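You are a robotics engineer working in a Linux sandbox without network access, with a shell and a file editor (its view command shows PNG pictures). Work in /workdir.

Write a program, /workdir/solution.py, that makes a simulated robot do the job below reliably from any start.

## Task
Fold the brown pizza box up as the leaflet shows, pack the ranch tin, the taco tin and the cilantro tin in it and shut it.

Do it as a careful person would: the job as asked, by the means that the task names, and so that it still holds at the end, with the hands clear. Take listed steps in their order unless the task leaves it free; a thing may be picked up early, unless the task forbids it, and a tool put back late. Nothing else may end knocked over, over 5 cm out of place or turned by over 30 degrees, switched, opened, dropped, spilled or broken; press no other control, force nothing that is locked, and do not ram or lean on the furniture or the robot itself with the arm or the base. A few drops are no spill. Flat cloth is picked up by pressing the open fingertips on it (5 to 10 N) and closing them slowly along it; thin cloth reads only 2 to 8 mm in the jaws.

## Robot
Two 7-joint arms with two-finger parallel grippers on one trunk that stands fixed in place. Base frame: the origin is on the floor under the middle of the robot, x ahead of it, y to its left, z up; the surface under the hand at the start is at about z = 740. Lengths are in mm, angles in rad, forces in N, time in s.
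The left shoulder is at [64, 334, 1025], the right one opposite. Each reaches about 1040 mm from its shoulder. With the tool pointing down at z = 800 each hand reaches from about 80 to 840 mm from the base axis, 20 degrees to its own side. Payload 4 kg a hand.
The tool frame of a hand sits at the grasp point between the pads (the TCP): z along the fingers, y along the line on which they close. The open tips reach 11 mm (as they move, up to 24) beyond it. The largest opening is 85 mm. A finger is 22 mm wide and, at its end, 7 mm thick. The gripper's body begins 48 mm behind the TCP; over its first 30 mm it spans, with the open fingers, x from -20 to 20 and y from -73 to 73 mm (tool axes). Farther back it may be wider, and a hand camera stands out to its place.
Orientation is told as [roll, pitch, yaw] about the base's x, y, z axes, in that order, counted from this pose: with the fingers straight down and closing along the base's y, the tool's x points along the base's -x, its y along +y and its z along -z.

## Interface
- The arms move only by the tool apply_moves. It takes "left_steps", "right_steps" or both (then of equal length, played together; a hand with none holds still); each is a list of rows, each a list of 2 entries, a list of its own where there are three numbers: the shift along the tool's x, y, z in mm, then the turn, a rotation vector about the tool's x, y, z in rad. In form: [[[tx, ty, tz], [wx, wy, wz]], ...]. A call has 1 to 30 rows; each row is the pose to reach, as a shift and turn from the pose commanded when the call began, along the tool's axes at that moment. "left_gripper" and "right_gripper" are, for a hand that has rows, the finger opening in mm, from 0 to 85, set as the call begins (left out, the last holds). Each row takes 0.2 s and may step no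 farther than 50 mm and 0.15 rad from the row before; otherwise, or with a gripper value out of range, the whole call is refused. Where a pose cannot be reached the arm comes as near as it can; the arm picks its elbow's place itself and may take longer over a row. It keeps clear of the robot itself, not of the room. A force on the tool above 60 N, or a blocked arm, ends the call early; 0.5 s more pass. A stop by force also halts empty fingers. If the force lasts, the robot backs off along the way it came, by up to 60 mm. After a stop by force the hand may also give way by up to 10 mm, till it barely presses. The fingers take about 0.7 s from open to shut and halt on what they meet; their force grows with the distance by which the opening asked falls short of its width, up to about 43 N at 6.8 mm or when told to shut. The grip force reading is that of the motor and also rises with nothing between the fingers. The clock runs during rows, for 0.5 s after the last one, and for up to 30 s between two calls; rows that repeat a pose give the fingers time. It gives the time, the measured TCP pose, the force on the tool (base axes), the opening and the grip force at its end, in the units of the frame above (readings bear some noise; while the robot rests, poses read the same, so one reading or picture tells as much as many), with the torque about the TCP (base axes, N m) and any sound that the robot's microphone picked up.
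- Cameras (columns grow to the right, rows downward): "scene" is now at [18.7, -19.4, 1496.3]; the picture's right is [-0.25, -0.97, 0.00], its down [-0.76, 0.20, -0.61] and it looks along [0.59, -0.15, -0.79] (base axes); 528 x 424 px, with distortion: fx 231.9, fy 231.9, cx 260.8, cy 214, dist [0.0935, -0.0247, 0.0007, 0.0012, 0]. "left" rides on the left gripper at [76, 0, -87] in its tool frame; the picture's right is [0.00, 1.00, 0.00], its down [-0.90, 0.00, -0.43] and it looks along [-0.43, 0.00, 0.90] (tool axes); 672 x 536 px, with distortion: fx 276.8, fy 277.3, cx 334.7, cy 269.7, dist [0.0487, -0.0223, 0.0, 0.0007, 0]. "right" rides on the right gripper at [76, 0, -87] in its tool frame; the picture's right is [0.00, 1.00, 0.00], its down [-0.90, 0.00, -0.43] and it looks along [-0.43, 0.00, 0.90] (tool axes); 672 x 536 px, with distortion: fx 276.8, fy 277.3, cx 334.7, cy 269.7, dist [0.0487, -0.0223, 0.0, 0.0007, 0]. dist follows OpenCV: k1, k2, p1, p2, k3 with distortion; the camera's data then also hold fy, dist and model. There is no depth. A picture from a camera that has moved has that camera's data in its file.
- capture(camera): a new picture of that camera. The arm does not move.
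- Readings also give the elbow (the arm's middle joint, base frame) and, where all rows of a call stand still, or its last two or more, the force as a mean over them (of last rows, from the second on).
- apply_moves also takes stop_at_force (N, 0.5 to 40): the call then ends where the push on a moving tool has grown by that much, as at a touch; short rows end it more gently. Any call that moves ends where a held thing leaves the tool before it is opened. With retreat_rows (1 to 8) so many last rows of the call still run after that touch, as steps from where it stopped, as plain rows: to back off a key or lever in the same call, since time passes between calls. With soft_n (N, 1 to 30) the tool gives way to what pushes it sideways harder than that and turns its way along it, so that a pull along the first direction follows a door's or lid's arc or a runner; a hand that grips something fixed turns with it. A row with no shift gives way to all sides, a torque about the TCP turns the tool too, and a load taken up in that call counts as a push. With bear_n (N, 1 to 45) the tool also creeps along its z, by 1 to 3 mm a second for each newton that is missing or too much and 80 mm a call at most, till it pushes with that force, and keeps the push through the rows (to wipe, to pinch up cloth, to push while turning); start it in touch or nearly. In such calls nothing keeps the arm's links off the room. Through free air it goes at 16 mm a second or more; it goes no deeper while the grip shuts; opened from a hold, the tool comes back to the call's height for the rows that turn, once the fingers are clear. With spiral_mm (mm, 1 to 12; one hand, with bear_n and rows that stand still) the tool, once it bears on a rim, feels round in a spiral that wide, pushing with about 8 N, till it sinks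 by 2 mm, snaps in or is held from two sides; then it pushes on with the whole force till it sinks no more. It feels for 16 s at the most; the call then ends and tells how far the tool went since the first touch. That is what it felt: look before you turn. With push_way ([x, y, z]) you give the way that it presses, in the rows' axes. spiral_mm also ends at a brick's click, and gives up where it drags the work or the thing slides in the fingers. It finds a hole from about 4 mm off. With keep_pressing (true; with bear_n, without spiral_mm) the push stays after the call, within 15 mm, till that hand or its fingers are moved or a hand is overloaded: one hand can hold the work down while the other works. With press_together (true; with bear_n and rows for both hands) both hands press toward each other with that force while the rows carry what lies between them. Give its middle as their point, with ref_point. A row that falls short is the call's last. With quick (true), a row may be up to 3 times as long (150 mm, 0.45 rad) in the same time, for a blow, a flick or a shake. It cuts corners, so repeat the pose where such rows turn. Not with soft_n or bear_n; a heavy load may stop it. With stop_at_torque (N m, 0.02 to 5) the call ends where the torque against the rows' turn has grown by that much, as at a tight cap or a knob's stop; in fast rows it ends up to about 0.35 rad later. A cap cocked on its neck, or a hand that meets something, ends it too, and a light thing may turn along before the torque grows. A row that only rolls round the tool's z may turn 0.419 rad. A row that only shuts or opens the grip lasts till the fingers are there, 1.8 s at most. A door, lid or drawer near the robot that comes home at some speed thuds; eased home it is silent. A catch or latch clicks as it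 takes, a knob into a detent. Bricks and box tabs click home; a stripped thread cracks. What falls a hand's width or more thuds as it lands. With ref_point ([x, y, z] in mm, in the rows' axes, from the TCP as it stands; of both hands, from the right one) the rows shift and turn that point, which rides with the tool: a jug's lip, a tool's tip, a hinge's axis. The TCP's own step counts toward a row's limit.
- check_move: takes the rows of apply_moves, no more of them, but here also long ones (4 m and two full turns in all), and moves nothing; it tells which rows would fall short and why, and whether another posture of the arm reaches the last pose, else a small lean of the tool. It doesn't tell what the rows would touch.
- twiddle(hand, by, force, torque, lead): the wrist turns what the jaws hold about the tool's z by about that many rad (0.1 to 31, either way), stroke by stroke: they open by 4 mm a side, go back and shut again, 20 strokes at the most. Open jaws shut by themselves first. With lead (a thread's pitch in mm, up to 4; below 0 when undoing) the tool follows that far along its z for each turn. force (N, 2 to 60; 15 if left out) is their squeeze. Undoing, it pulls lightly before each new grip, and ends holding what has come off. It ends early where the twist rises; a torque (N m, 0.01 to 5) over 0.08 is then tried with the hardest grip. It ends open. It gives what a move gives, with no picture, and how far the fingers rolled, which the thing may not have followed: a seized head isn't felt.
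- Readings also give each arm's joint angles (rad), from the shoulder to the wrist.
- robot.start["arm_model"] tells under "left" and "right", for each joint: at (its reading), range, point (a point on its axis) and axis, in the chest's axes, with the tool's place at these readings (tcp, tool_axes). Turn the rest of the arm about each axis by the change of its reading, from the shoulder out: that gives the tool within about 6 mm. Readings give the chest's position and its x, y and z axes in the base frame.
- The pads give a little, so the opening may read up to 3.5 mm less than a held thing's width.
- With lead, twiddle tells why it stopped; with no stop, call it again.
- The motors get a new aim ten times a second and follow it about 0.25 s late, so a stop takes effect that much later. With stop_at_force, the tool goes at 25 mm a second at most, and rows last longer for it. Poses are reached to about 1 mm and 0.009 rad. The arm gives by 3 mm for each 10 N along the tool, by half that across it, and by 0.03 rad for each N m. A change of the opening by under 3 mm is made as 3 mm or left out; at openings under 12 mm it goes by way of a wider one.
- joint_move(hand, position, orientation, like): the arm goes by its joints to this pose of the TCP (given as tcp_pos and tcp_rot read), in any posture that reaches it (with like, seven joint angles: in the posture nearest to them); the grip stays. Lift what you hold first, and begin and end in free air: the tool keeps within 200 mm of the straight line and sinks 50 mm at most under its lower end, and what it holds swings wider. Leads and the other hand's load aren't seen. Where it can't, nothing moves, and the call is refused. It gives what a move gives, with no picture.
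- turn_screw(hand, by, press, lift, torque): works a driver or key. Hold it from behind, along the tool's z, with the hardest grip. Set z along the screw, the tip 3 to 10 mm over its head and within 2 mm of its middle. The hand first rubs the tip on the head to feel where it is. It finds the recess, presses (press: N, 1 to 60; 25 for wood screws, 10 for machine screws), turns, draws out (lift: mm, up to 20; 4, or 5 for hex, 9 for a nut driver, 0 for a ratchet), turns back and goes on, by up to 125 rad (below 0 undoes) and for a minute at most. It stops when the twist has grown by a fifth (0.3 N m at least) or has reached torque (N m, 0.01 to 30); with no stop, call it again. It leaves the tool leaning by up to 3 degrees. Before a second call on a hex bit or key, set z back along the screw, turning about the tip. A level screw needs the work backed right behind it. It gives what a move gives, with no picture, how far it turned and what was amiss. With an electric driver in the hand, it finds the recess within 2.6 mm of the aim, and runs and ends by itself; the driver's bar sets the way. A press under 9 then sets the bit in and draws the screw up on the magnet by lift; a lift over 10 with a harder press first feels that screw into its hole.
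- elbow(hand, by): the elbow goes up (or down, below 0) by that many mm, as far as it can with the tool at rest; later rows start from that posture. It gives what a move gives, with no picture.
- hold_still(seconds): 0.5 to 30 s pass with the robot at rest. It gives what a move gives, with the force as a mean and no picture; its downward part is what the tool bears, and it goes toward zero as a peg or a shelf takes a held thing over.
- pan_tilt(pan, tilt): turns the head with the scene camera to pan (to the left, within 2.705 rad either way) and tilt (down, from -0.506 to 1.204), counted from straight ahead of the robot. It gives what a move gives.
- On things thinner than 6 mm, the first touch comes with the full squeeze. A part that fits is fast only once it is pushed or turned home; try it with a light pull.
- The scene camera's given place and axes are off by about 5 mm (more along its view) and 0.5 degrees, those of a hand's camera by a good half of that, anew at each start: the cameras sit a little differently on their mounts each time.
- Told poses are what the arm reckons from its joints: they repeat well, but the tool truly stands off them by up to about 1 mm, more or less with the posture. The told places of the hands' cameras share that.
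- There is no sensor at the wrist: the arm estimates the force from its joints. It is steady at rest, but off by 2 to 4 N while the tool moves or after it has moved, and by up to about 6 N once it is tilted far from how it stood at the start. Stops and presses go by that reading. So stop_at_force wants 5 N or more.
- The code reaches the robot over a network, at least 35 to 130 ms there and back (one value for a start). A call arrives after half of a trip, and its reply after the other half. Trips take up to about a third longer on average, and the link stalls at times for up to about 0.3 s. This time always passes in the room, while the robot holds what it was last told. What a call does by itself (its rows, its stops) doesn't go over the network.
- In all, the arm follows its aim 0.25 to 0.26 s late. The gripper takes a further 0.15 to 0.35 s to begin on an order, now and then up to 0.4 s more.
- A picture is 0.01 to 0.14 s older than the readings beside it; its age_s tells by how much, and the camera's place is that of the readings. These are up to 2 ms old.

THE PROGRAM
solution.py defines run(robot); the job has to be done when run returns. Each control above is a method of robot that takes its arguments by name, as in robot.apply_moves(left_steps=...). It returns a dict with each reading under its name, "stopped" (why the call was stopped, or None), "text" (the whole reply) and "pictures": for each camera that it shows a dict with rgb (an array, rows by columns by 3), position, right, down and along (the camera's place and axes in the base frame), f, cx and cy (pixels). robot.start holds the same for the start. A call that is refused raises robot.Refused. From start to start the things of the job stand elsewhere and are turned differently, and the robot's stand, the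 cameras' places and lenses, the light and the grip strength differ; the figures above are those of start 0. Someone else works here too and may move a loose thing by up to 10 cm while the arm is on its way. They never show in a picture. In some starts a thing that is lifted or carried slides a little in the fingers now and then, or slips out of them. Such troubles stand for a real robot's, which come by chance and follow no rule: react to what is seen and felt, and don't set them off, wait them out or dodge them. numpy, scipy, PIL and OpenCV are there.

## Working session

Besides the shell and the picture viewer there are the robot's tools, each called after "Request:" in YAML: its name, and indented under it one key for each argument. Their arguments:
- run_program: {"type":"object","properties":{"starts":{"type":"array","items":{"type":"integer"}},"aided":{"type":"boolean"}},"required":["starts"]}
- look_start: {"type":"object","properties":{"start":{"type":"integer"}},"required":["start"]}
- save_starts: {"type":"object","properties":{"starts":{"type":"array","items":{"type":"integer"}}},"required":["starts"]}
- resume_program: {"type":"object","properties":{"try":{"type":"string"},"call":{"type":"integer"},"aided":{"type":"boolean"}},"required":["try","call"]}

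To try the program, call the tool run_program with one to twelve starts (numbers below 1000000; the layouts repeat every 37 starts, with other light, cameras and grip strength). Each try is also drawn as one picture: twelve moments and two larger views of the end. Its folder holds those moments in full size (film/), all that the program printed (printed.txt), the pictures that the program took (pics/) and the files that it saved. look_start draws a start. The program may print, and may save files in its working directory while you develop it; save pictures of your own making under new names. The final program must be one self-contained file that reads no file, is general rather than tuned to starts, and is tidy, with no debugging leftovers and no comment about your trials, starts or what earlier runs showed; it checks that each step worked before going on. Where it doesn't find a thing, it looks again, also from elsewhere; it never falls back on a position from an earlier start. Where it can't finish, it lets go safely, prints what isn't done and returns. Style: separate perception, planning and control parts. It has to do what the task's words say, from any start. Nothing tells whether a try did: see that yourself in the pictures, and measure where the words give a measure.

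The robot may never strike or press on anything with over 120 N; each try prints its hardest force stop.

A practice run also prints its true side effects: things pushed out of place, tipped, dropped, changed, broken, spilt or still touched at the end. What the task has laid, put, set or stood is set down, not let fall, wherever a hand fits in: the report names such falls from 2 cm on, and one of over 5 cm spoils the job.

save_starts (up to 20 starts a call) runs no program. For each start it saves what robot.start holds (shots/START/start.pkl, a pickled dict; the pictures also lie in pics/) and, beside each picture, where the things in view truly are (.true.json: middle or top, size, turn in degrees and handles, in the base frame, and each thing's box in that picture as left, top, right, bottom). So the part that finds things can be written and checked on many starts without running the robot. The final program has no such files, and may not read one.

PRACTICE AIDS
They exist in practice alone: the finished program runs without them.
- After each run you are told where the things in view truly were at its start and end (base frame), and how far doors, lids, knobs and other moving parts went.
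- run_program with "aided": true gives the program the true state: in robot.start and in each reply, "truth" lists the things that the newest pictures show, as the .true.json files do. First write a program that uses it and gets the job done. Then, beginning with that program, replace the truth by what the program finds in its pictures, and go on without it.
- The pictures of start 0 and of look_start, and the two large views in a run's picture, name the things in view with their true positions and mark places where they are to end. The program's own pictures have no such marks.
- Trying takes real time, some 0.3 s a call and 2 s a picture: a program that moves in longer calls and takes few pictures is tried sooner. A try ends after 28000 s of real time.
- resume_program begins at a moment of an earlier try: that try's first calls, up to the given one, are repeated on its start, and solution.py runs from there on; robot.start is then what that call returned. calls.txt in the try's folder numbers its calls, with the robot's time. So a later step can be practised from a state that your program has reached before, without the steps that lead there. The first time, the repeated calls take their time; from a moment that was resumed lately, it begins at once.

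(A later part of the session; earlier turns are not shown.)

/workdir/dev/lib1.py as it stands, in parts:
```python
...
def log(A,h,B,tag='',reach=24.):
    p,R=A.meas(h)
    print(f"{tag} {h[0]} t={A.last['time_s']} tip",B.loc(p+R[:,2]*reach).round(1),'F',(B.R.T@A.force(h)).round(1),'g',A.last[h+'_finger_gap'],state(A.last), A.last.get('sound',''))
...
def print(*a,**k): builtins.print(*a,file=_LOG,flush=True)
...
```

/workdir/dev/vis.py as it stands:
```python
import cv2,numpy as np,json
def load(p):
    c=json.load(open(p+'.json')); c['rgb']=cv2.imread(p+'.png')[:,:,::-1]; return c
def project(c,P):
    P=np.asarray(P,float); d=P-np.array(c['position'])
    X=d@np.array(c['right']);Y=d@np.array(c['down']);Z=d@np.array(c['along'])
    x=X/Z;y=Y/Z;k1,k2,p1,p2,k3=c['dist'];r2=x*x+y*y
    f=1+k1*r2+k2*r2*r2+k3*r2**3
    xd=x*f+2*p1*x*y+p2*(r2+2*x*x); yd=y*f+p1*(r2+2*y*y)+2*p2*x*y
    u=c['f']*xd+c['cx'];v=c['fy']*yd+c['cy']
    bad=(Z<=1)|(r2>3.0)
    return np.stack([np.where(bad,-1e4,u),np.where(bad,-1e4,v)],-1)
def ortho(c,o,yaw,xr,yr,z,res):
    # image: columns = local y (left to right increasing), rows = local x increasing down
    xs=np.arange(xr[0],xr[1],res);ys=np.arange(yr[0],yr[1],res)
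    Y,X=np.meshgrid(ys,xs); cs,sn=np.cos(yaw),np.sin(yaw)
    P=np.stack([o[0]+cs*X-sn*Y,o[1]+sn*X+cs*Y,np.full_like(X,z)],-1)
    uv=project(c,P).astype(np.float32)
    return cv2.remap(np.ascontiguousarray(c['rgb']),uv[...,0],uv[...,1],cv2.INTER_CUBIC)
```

View /workdir/v/o1.png

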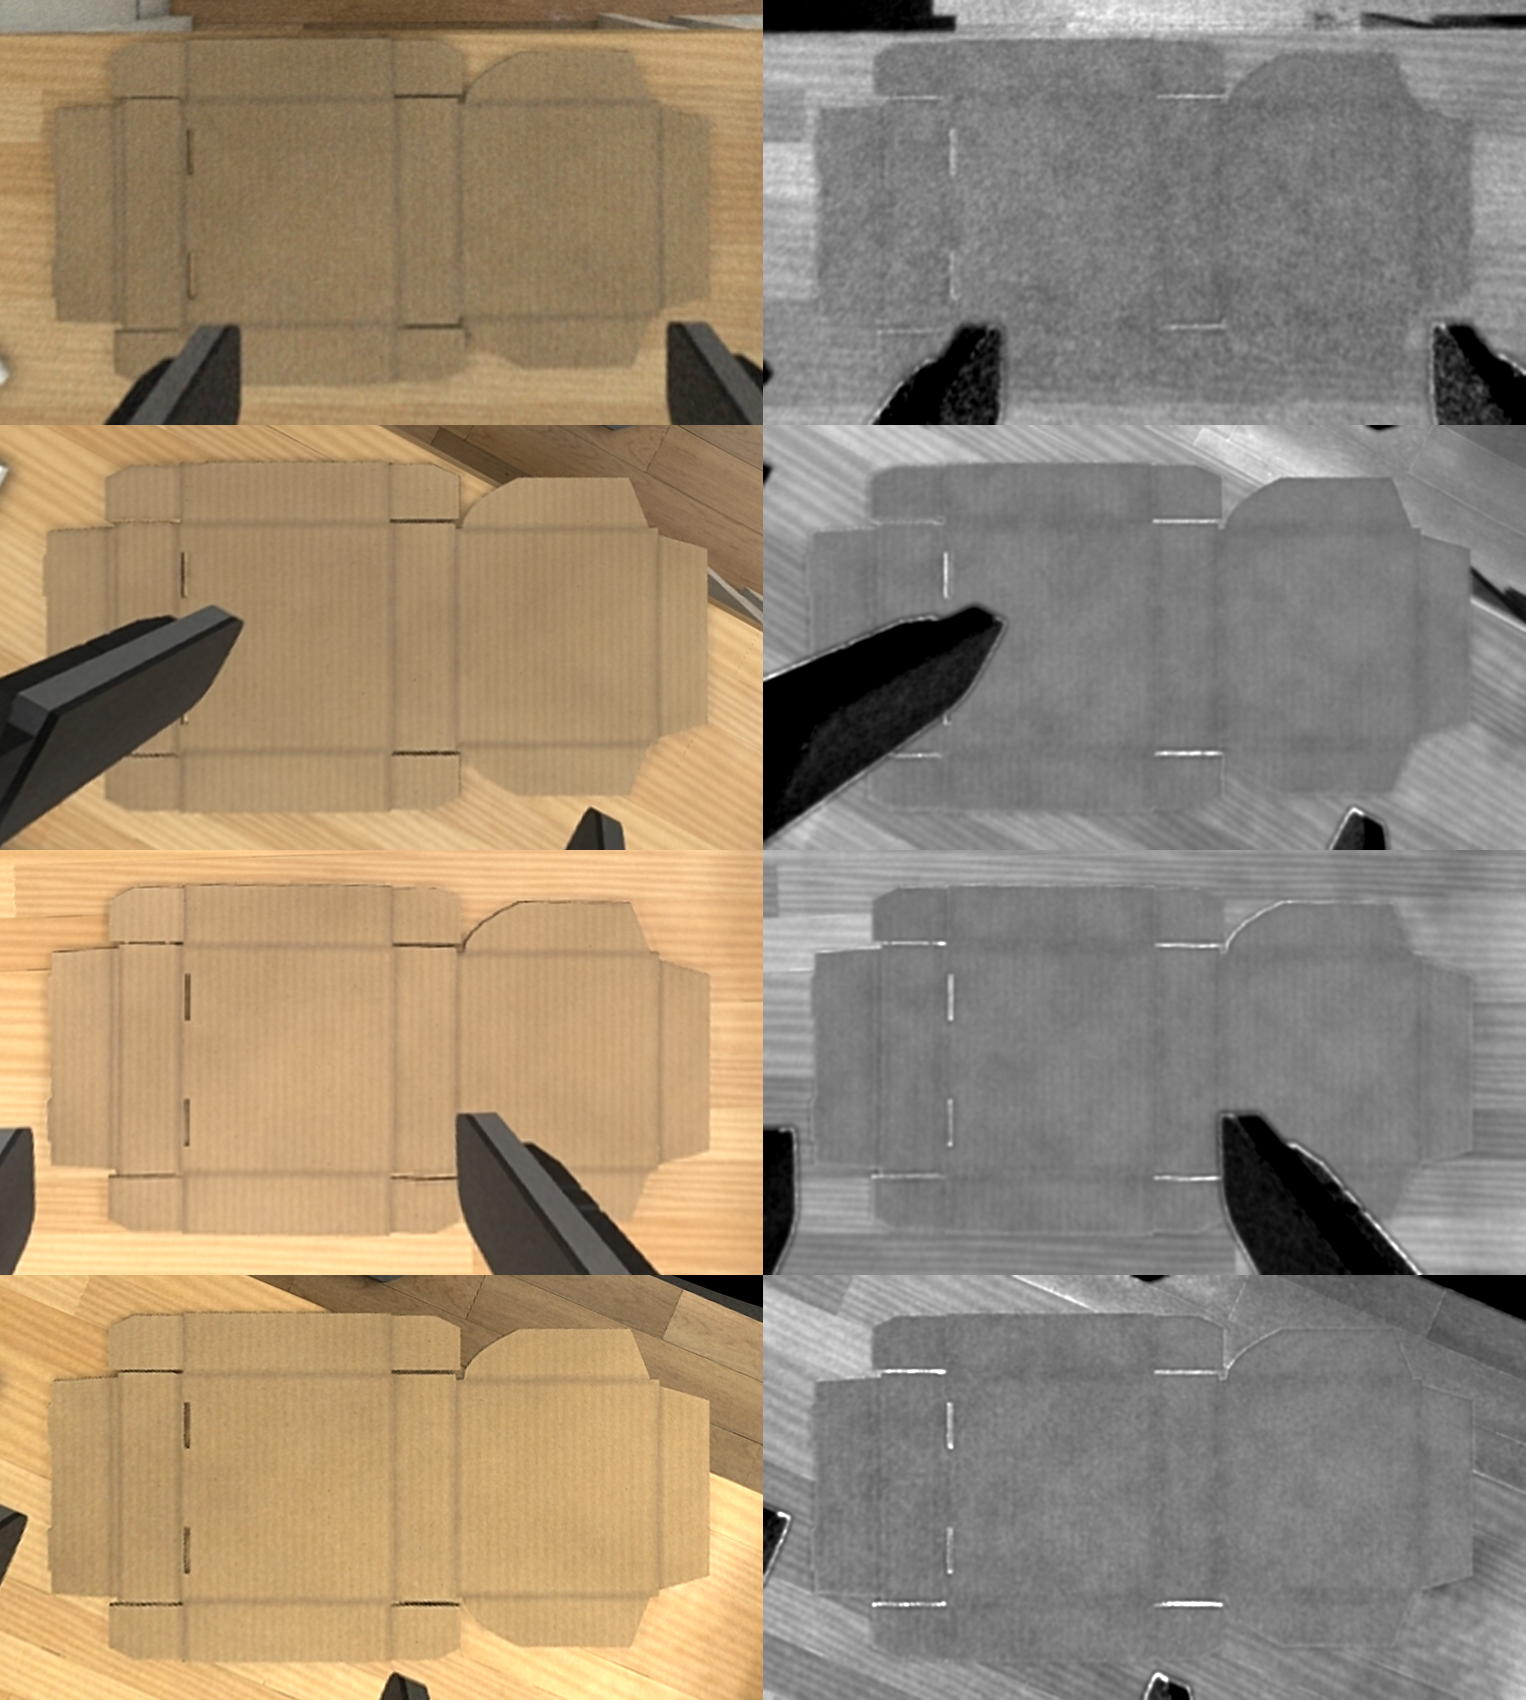

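```bash
cd /workdir && cat > dev/o2.py <<'EOF'
import sys; sys.path.insert(0,'dev')
from vis import *
P=json.load(open('dev/poses.json'))
res=0.8; F=[];W=[]
for s in range(37):
  for cam in ('left','right'):
    c=load(f'shots/{s}/pics/000_{cam}'); p=P[str(s)]
    im=ortho(c,p[:2],p[2],(-170,170),(-230,380),743,res).astype(np.float32)
    L=np.log(im+4); br=L.mean(2); sat=L[...,0]-L[...,2]
    ok=(cv2.GaussianBlur(sat,(0,0),2)>0.3)&(br>3)
    ok=cv2.erode(ok.astype(np.uint8),np.ones((15,15)))>0
    if ok[40:-40,50:-50].mean()<0.75: continue
    w=ok.astype(np.float32)
    hp=br-cv2.GaussianBlur(br*w,(0,0),10)/(cv2.GaussianBlur(w,(0,0),10)+1e-3)
    sat=sat-np.median(sat[120:300,100:650][ok[120:300,100:650]])
    F.append(np.dstack([hp*w,sat*w])); W.append(w)
print(len(F))
H=[np.eye(3,dtype=np.float32) for _ in F]
sz=F[0].shape[1::-1]
mask=np.zeros(F[0].shape[:2],np.uint8); mask[60:-60,60:-70]=1
for it in range(4):
    G=[cv2.warpPerspective(f,h,sz,flags=cv2.WARP_INVERSE_MAP|1) for f,h in zip(F,H)]
    V=[cv2.warpPerspective(w,h,sz,flags=cv2.WARP_INVERSE_MAP|1) for w,h in zip(W,H)]
    M=sum(G)/(sum(V)[...,None]+1e-3)
    if it==3: break
    for i,f in enumerate(F):
        try: _,H[i]=cv2.findTransformECC(np.ascontiguousarray(M[...,0]),np.clip(f[...,0],-.15,.1),H[i],cv2.MOTION_HOMOGRAPHY,(3,40,1e-5),(W[i]>0).astype(np.uint8)*mask,9 if it==0 else 5)
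        except cv2.error: print('fail',i)
np.save('dev/templ.npy',M)
a=np.clip(160+M[...,0]*700,0,255).astype(np.uint8); b=np.clip(80+M[...,1]*700,0,255).astype(np.uint8)
cv2.imwrite('v/o2.png',cv2.resize(np.vstack([a,b]),None,fx=1.6,fy=1.6))
xs=np.arange(-170,170,res); ys=np.arange(-230,380,res)
def mins(p,c):
    p=cv2.GaussianBlur(p[None].astype(np.float32),(0,0),1)[0]
    return [(round(c[i]+res*.5*(p[i-1]-p[i+1])/(p[i-1]+p[i+1]-2*p[i]),1),round(float(p[i]),3)) for i in range(1,len(p)-1) if p[i]<p[i-1] and p[i]<p[i+1] and p[i]<-0.025]
print('y',mins(M[180:245,:,0].mean(0),ys))
for y0,y1 in ((-70,70),(95,130),(160,280),(-130,-92)): print('x',y0,mins(M[:,(ys>y0)&(ys<y1),0].mean(1),xs))
print('ear y',mins(M[(abs(xs)>100)&(abs(xs)<130),:,0].mean(0),ys))
S=cv2.GaussianBlur(M[...,1],(0,0),1.5); cs,_=cv2.findContours((S<0.06).astype(np.uint8),cv2.RETR_EXTERNAL,cv2.CHAIN_APPROX_NONE)
c=max(cs,key=cv2.contourArea); print([(round(xs[p[1]]),round(ys[p[0]])) for p in cv2.approxPolyDP(c,2,True)[:,0]])
EOF
python3 dev/o2.py | sed 's/np.float64//g'
```

```text
38
fail 28
fail 28
fail 28
y [((-188.6), -0.073), ((-142.3), -0.051), ((-135.0), -0.061), ((-86.6), -0.066), ((86.7), -0.059), ((136.3), -0.071), ((298.5), -0.067), ((331.0), -0.026), ((336.8), -0.029)]
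x -70 [((-141.8), -0.123), ((-91.7), -0.053), ((91.4), -0.057), ((137.8), -0.047)]
x 95 [((-139.7), -0.091), ((-93.3), -0.457), ((93.6), -0.371), ((133.5), -0.032)]
x 160 [((-128.9), -0.107), ((-86.9), -0.058), ((86.9), -0.056), ((124.4), -0.038)]
x -130 [((-140.1), -0.116), ((-94.0), -0.297), ((94.2), -0.2), ((135.2), -0.062)]
ear y [((-141.9), -0.054), ((-82.7), -0.066), ((83.4), -0.058)]
[(-170, 380), (-170, 182), (-168, 183), (-164, 200), (-157, 205), (-156, 215), (-152, 215), (-152, 203), (-151, 211), (-143, 223), (-143, 212), (-140, 211), (-143, 188), (-140, 184), (-141, 169), (-140, 167), (-138, 178), (-136, 180), (-133, 163), (-132, 162), (-128, 167), (-124, 161), (-126, 156), (-123, 154), (-128, 145), (-132, 149), (-133, 160), (-140, 144), (-140, 132), (-144, 113), (-143, 111), (-143, 117), (-140, 118), (-139, 96), (-141, 84), (-141, -59), (-139, -124), (-132, -140), (-127, -144), (-96, -144), (-96, -88), (-93, -84), (-93, -132), (-88, -143), (-86, -181), (-84, -190), (-69, -191), (-62, -194), (-40, -194), (-30, -191), (28, -192), (44, -196), (55, -196), (64, -198), (72, -209), (71, -225), (74, -230), (73, -208), (79, -200), (75, -200), (73, -196), (83, -195), (90, -191), (95, -149), (99, -148), (101, -151), (107, -149), (111, -152), (117, -148), (123, -156), (122, -149), (125, -148), (128, -152), (133, -148), (136, -155), (139, -149), (143, -154), (147, -152), (152, -137), (153, -125), (156, -123), (162, -130), (164, -121), (169, -116), (169, 337), (158, 329), (166, 340), (169, 360), (166, 363), (160, 361), (156, 364), (149, 359), (148, 368), (137, 364), (134, 360), (135, 377), (130, 379), (125, 372), (125, 380), (120, 380), (117, 377), (115, 380)]
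```

View /workdir/v/o2.png

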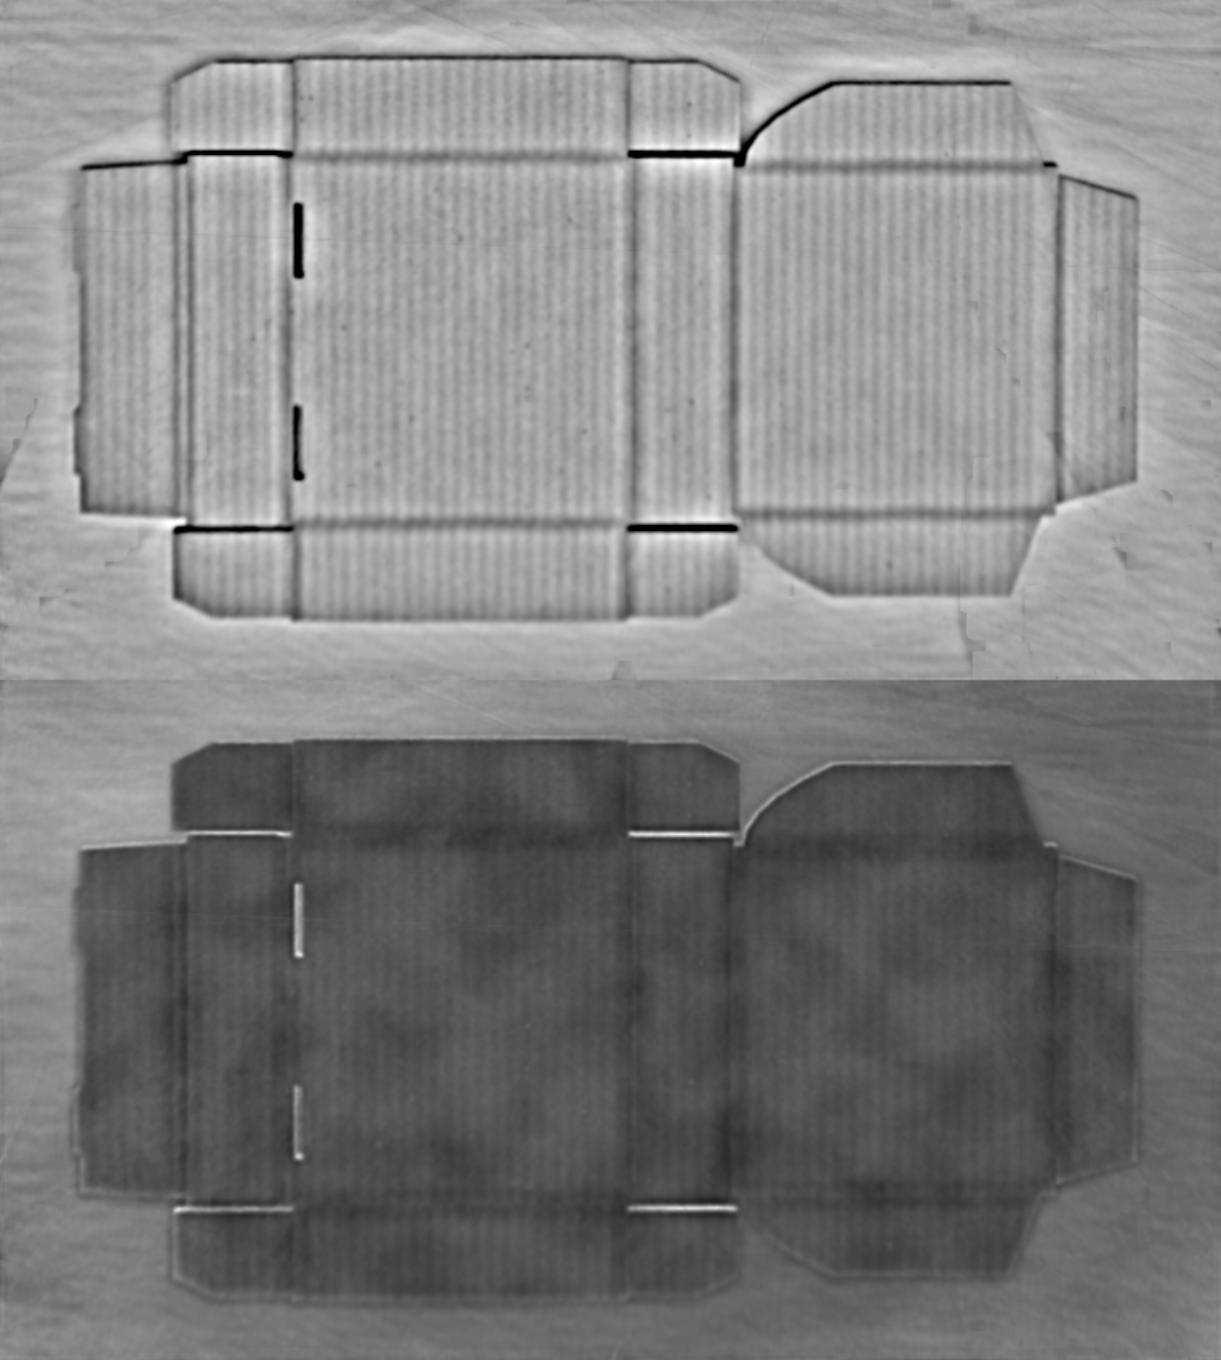

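```bash
cd /workdir && ls runs/030*/pics runs/034*/pics runs/047*/pics runs/049*/pics | grep -v json | tr '\n' ' '; python3 - <<'EOF'
import cv2, numpy as np, glob
fs=sorted(glob.glob('runs/030*/pics/*.png'))[-4:]+sorted(glob.glob('runs/034*/pics/*.png'))[-1:]+sorted(glob.glob('runs/047*/pics/*.png'))[-4:]
print(fs)
ims=[cv2.resize(cv2.imread(f),(560,447)) for f in fs]
cv2.imwrite('v/h1.png',np.vstack([np.hstack(ims[i:i+3]) for i in (0,3,6)]))
EOF
```

```text
runs/030_start24/pics: 006_right.png 028_right.png 050_left.png 066_right.png 082_right.png  runs/034_start24/pics: 085_right.png 113_right.png  runs/047_start24/pics: 115_right.png 123_right.png 132_left.png 156_left.png 171_left.png  runs/049_start24/pics: 193_right.png 209_right.png 212_right.png 216_right.png ['runs/030_start24/pics/028_right.png', 'runs/030_start24/pics/050_left.png', 'runs/030_start24/pics/066_right.png', 'runs/030_start24/pics/082_right.png', 'runs/034_start24/pics/113_right.png', 'runs/047_start24/pics/123_right.png', 'runs/047_start24/pics/132_left.png', 'runs/047_start24/pics/156_left.png', 'runs/047_start24/pics/171_left.png']
```

View /workdir/v/h1.png

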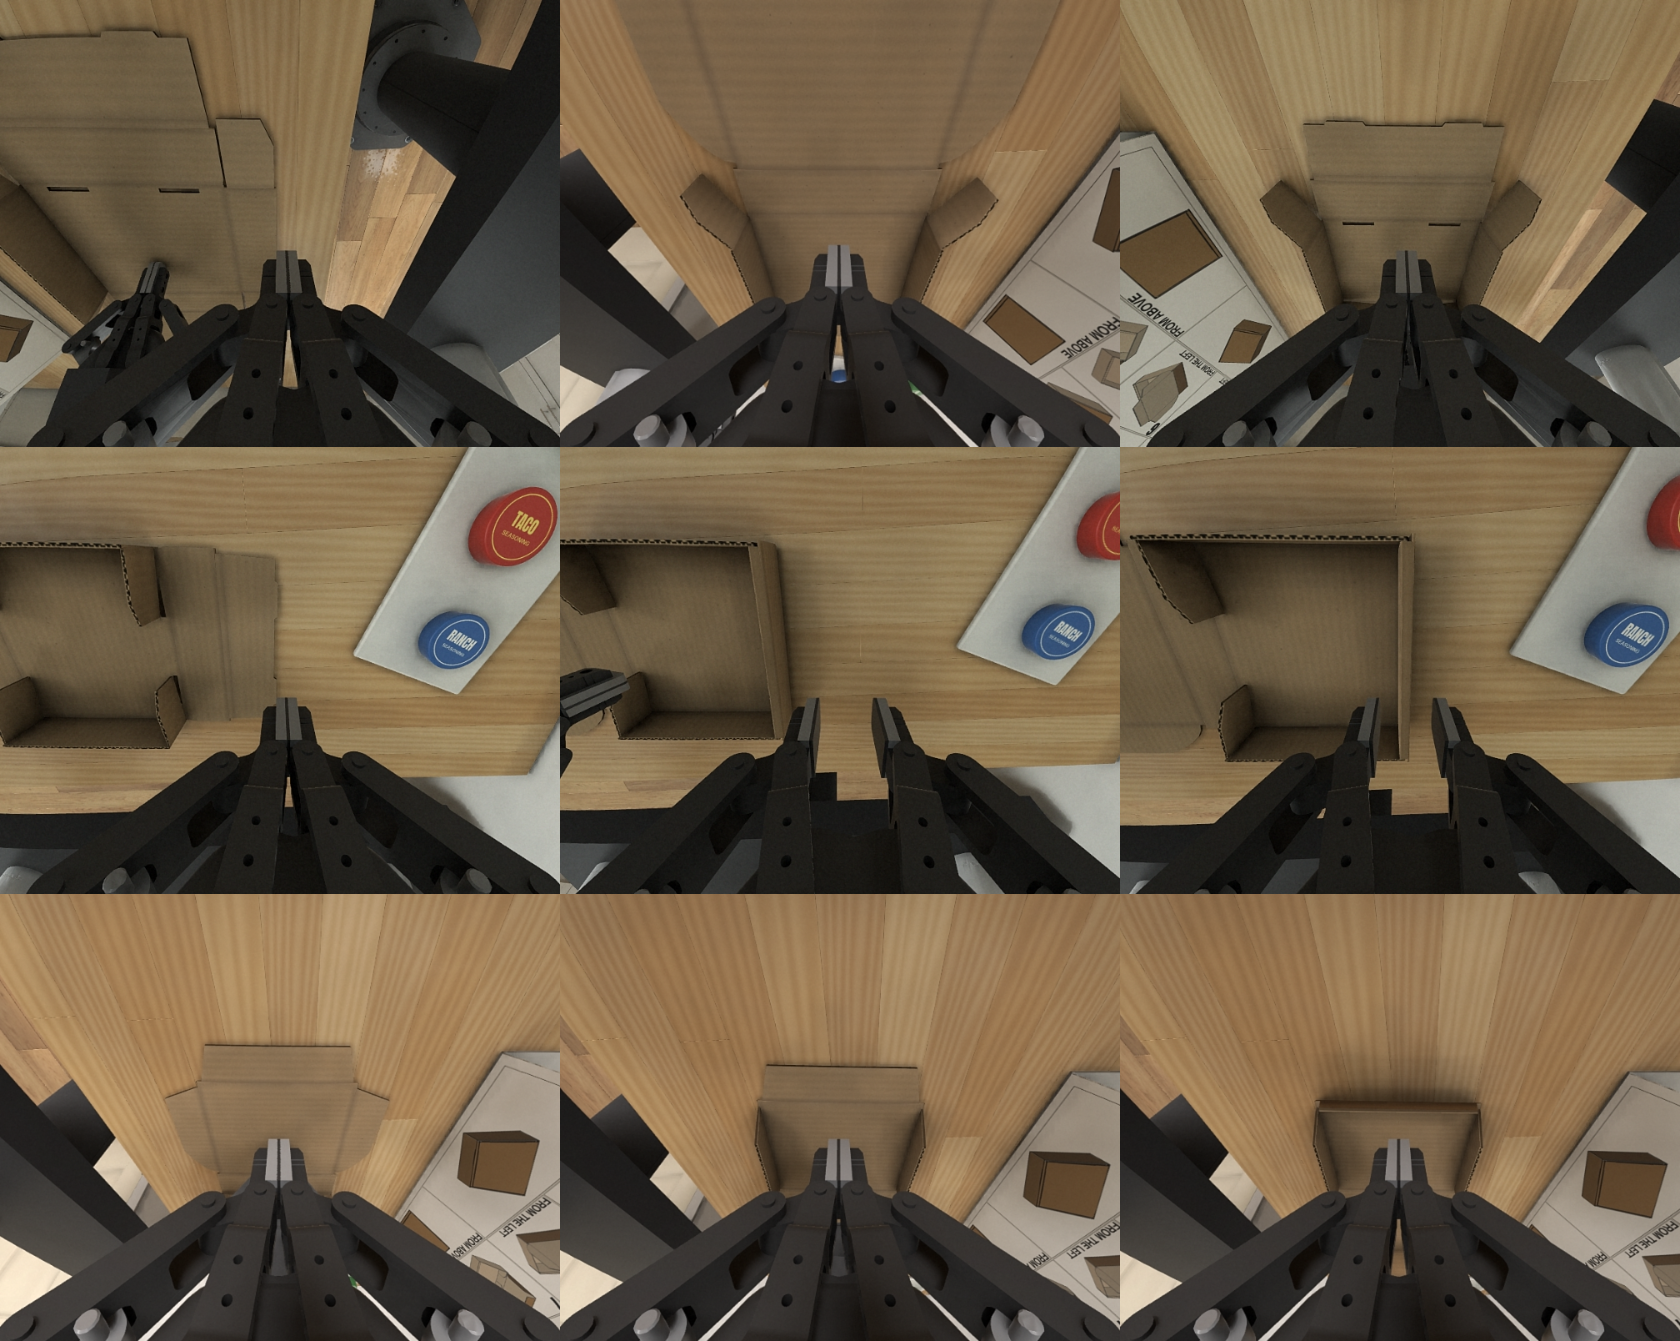

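```bash
cd /workdir && ls runs/049*/pics | head -4; cat > dev/o3.py <<'EOF'
import sys; sys.path.insert(0,'dev')
from vis import *
P=json.load(open('dev/poses.json')); TB=json.load(open('dev/tables.json'))
for s in range(37):
    T={}
    for cam in ('scene','left','right'):
        for x in json.load(open(f'shots/{s}/pics/000_{cam}.true.json'))['things']: T[x['name']]=x
    o=f'{s:2d} e{TB[str(s)][1]:.0f} w{TB[str(s)][2]:.0f} '
    for cam in ('left','right'):
        c=load(f'shots/{s}/pics/000_{cam}'); p=P[str(s)]
        im=ortho(c,p[:2],p[2],(-80,80),(-180,280),743,3).astype(float); L=np.log(im+4); ok=im.mean(2)>60
        g=np.log(c['rgb'][490:530,290:380].astype(float).mean((0,1))+4)
        o+=f"{g[0]-g[2]:5.2f}/{np.median((L[...,0]-L[...,2])[ok]) if ok.sum()>50 else 0:.2f}/{np.median(im.mean(2)[ok]) if ok.sum()>50 else 0:3.0f} "
    lf=T.get('pizza box leaflet')
    o+=' '.join(f"({T[k]['centre'][0]:.0f},{T[k]['centre'][1]:.0f})" if k in T else '-' for k in ('ranch tin','taco tin','cilantro tin'))
    if lf: o+=f" lf{lf['centre'][0]:.0f},{lf['centre'][1]:.0f} y{lf['yaw']+90:.0f}"
    print(o)
print(lf, [k for k in T if 'pizza box ' not in k])
EOF
python3 dev/o3.py
```

```text
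193_right.json
193_right.png
209_right.json
209_right.png
 0 e362 w-600  0.08/0.45/ 98  0.11/0.46/ 79 (579,-451) (669,-435) (759,-450)
 1 e457 w-491  0.20/0.47/ 79  0.16/0.48/ 74 (789,-311) (716,-366) (629,-393)
 2 e399 w-473  0.08/0.42/ 81  0.06/0.39/ 80 (707,-299) (616,-304) (528,-278)
 3 e463 w-555  0.13/0.49/109  0.09/0.47/115 (542,-434) (633,-432) (719,-462)
 4 e358 w-492  0.04/0.38/103  0.09/0.42/103 (706,-305) (636,-364) (550,-395)
 5 e508 w-602  0.14/0.44/ 84  0.07/0.42/ 77 (778,-385) (715,-451) (633,-491)
 6 e344 w-493  0.17/0.49/116  0.12/0.50/ 81 (537,-311) (628,-305) (716,-331)
 7 e421 w-538  0.19/0.49/ 95  0.19/0.49/ 79 (768,-416) (681,-388) (609,-331)
 8 e223 w-434 -0.01/0.31/107  0.12/0.34/ 98 (423,-323) (510,-352) (581,-410) lf717,-3 y2
 9 e308 w-494  0.22/0.55/112  0.29/0.61/ 78 (649,-370) (561,-344) (487,-290)
10 e464 w-554  0.14/0.47/ 81  0.04/0.43/ 74 (627,-417) (719,-422) (803,-459)
11 e368 w-484  0.23/0.49/ 86  0.19/0.51/ 86 (456,-337) (545,-355) (623,-403)
12 e409 w-502  0.10/0.39/ 98  0.02/0.36/101 (510,-308) (598,-331) (673,-382)
13 e373 w-596  0.18/0.53/ 80  0.38/0.61/ 87 (431,-509) (516,-474) (607,-470)
14 e409 w-502  0.10/0.41/ 92  0.19/0.51/ 93 (633,-353) (724,-362) (806,-402)
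15 e414 w-552  0.18/0.47/102  0.18/0.46/ 88 (837,-397) (746,-399) (659,-369)
16 e419 w-483  0.26/0.53/ 79  0.20/0.41/ 70 (664,-414) (734,-356) (820,-326)
17 e415 w-482  0.25/0.49/ 84  0.14/0.45/ 70 (801,-298) (714,-327) (623,-324)
18 e311 w-528  0.12/0.47/ 66  0.10/0.44/ 84 (535,-361) (626,-355) (714,-382)
19 e413 w-465 -0.02/0.35/ 82 -0.01/0.39/ 88 (582,-385) (667,-350) (758,-346)
20 e408 w-497  0.10/0.45/103  0.13/0.50/ 83 (485,-367) (576,-365) (662,-395)
21 e416 w-495  0.17/0.49/103  0.21/0.55/ 74 (770,-345) (681,-326) (604,-276)
22 e462 w-495  0.15/0.49/107  0.17/0.52/101 (856,-358) (765,-345) (685,-302)
23 e315 w-502  0.16/0.48/ 84  0.10/0.49/ 83 (684,-309) (593,-318) (504,-295)
24 e317 w-401  0.13/0.48/116  0.07/0.45/102 (513,-328) (602,-349) (678,-400)
25 e371 w-496  0.14/0.46/110  0.17/0.54/ 85 (724,-273) (639,-308) (548,-313)
26 e289 w-405 -0.02/0.35/120 -0.04/0.33/103 (582,-392) (491,-379) (411,-335)
27 e399 w-499 -0.03/0.35/ 84  0.02/0.39/ 91 (605,-331) (696,-342) (778,-383)
28 e360 w-489  0.25/0.50/ 81  0.09/0.44/ 73 (706,-326) (629,-375) (540,-394)
29 e397 w-490  0.02/0.40/ 95  0.02/0.39/112 (540,-366) (628,-339) (719,-344)
30 e358 w-404  0.17/0.47/ 91  0.13/0.48/ 85 (746,-389) (655,-382) (572,-343)
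31 e305 w-498  0.10/0.46/ 94  0.03/0.45/ 66 (725,-355) (634,-359) (547,-331)
32 e507 w-602  0.14/0.52/ 82  0.13/0.50/ 86 (750,-498) (828,-451) (918,-433)
33 e375 w-524  0.26/0.48/ 73  0.26/0.60/ 87 (783,-413) (692,-412) (606,-379)
34 e404 w-486  0.13/0.45/116  0.13/0.46/ 84 (583,-331) (666,-293) (757,-286)
35 e417 w-496  0.05/0.41/100  0.10/0.43/107 (699,-379) (608,-384) (521,-358)
36 e502 w-490  0.08/0.42/ 94  0.12/0.48/109 (604,-378) (695,-379) (781,-411)
None ['brown pizza box', 'ranch tin', 'taco tin', 'cilantro tin', 'seasoning board']
```

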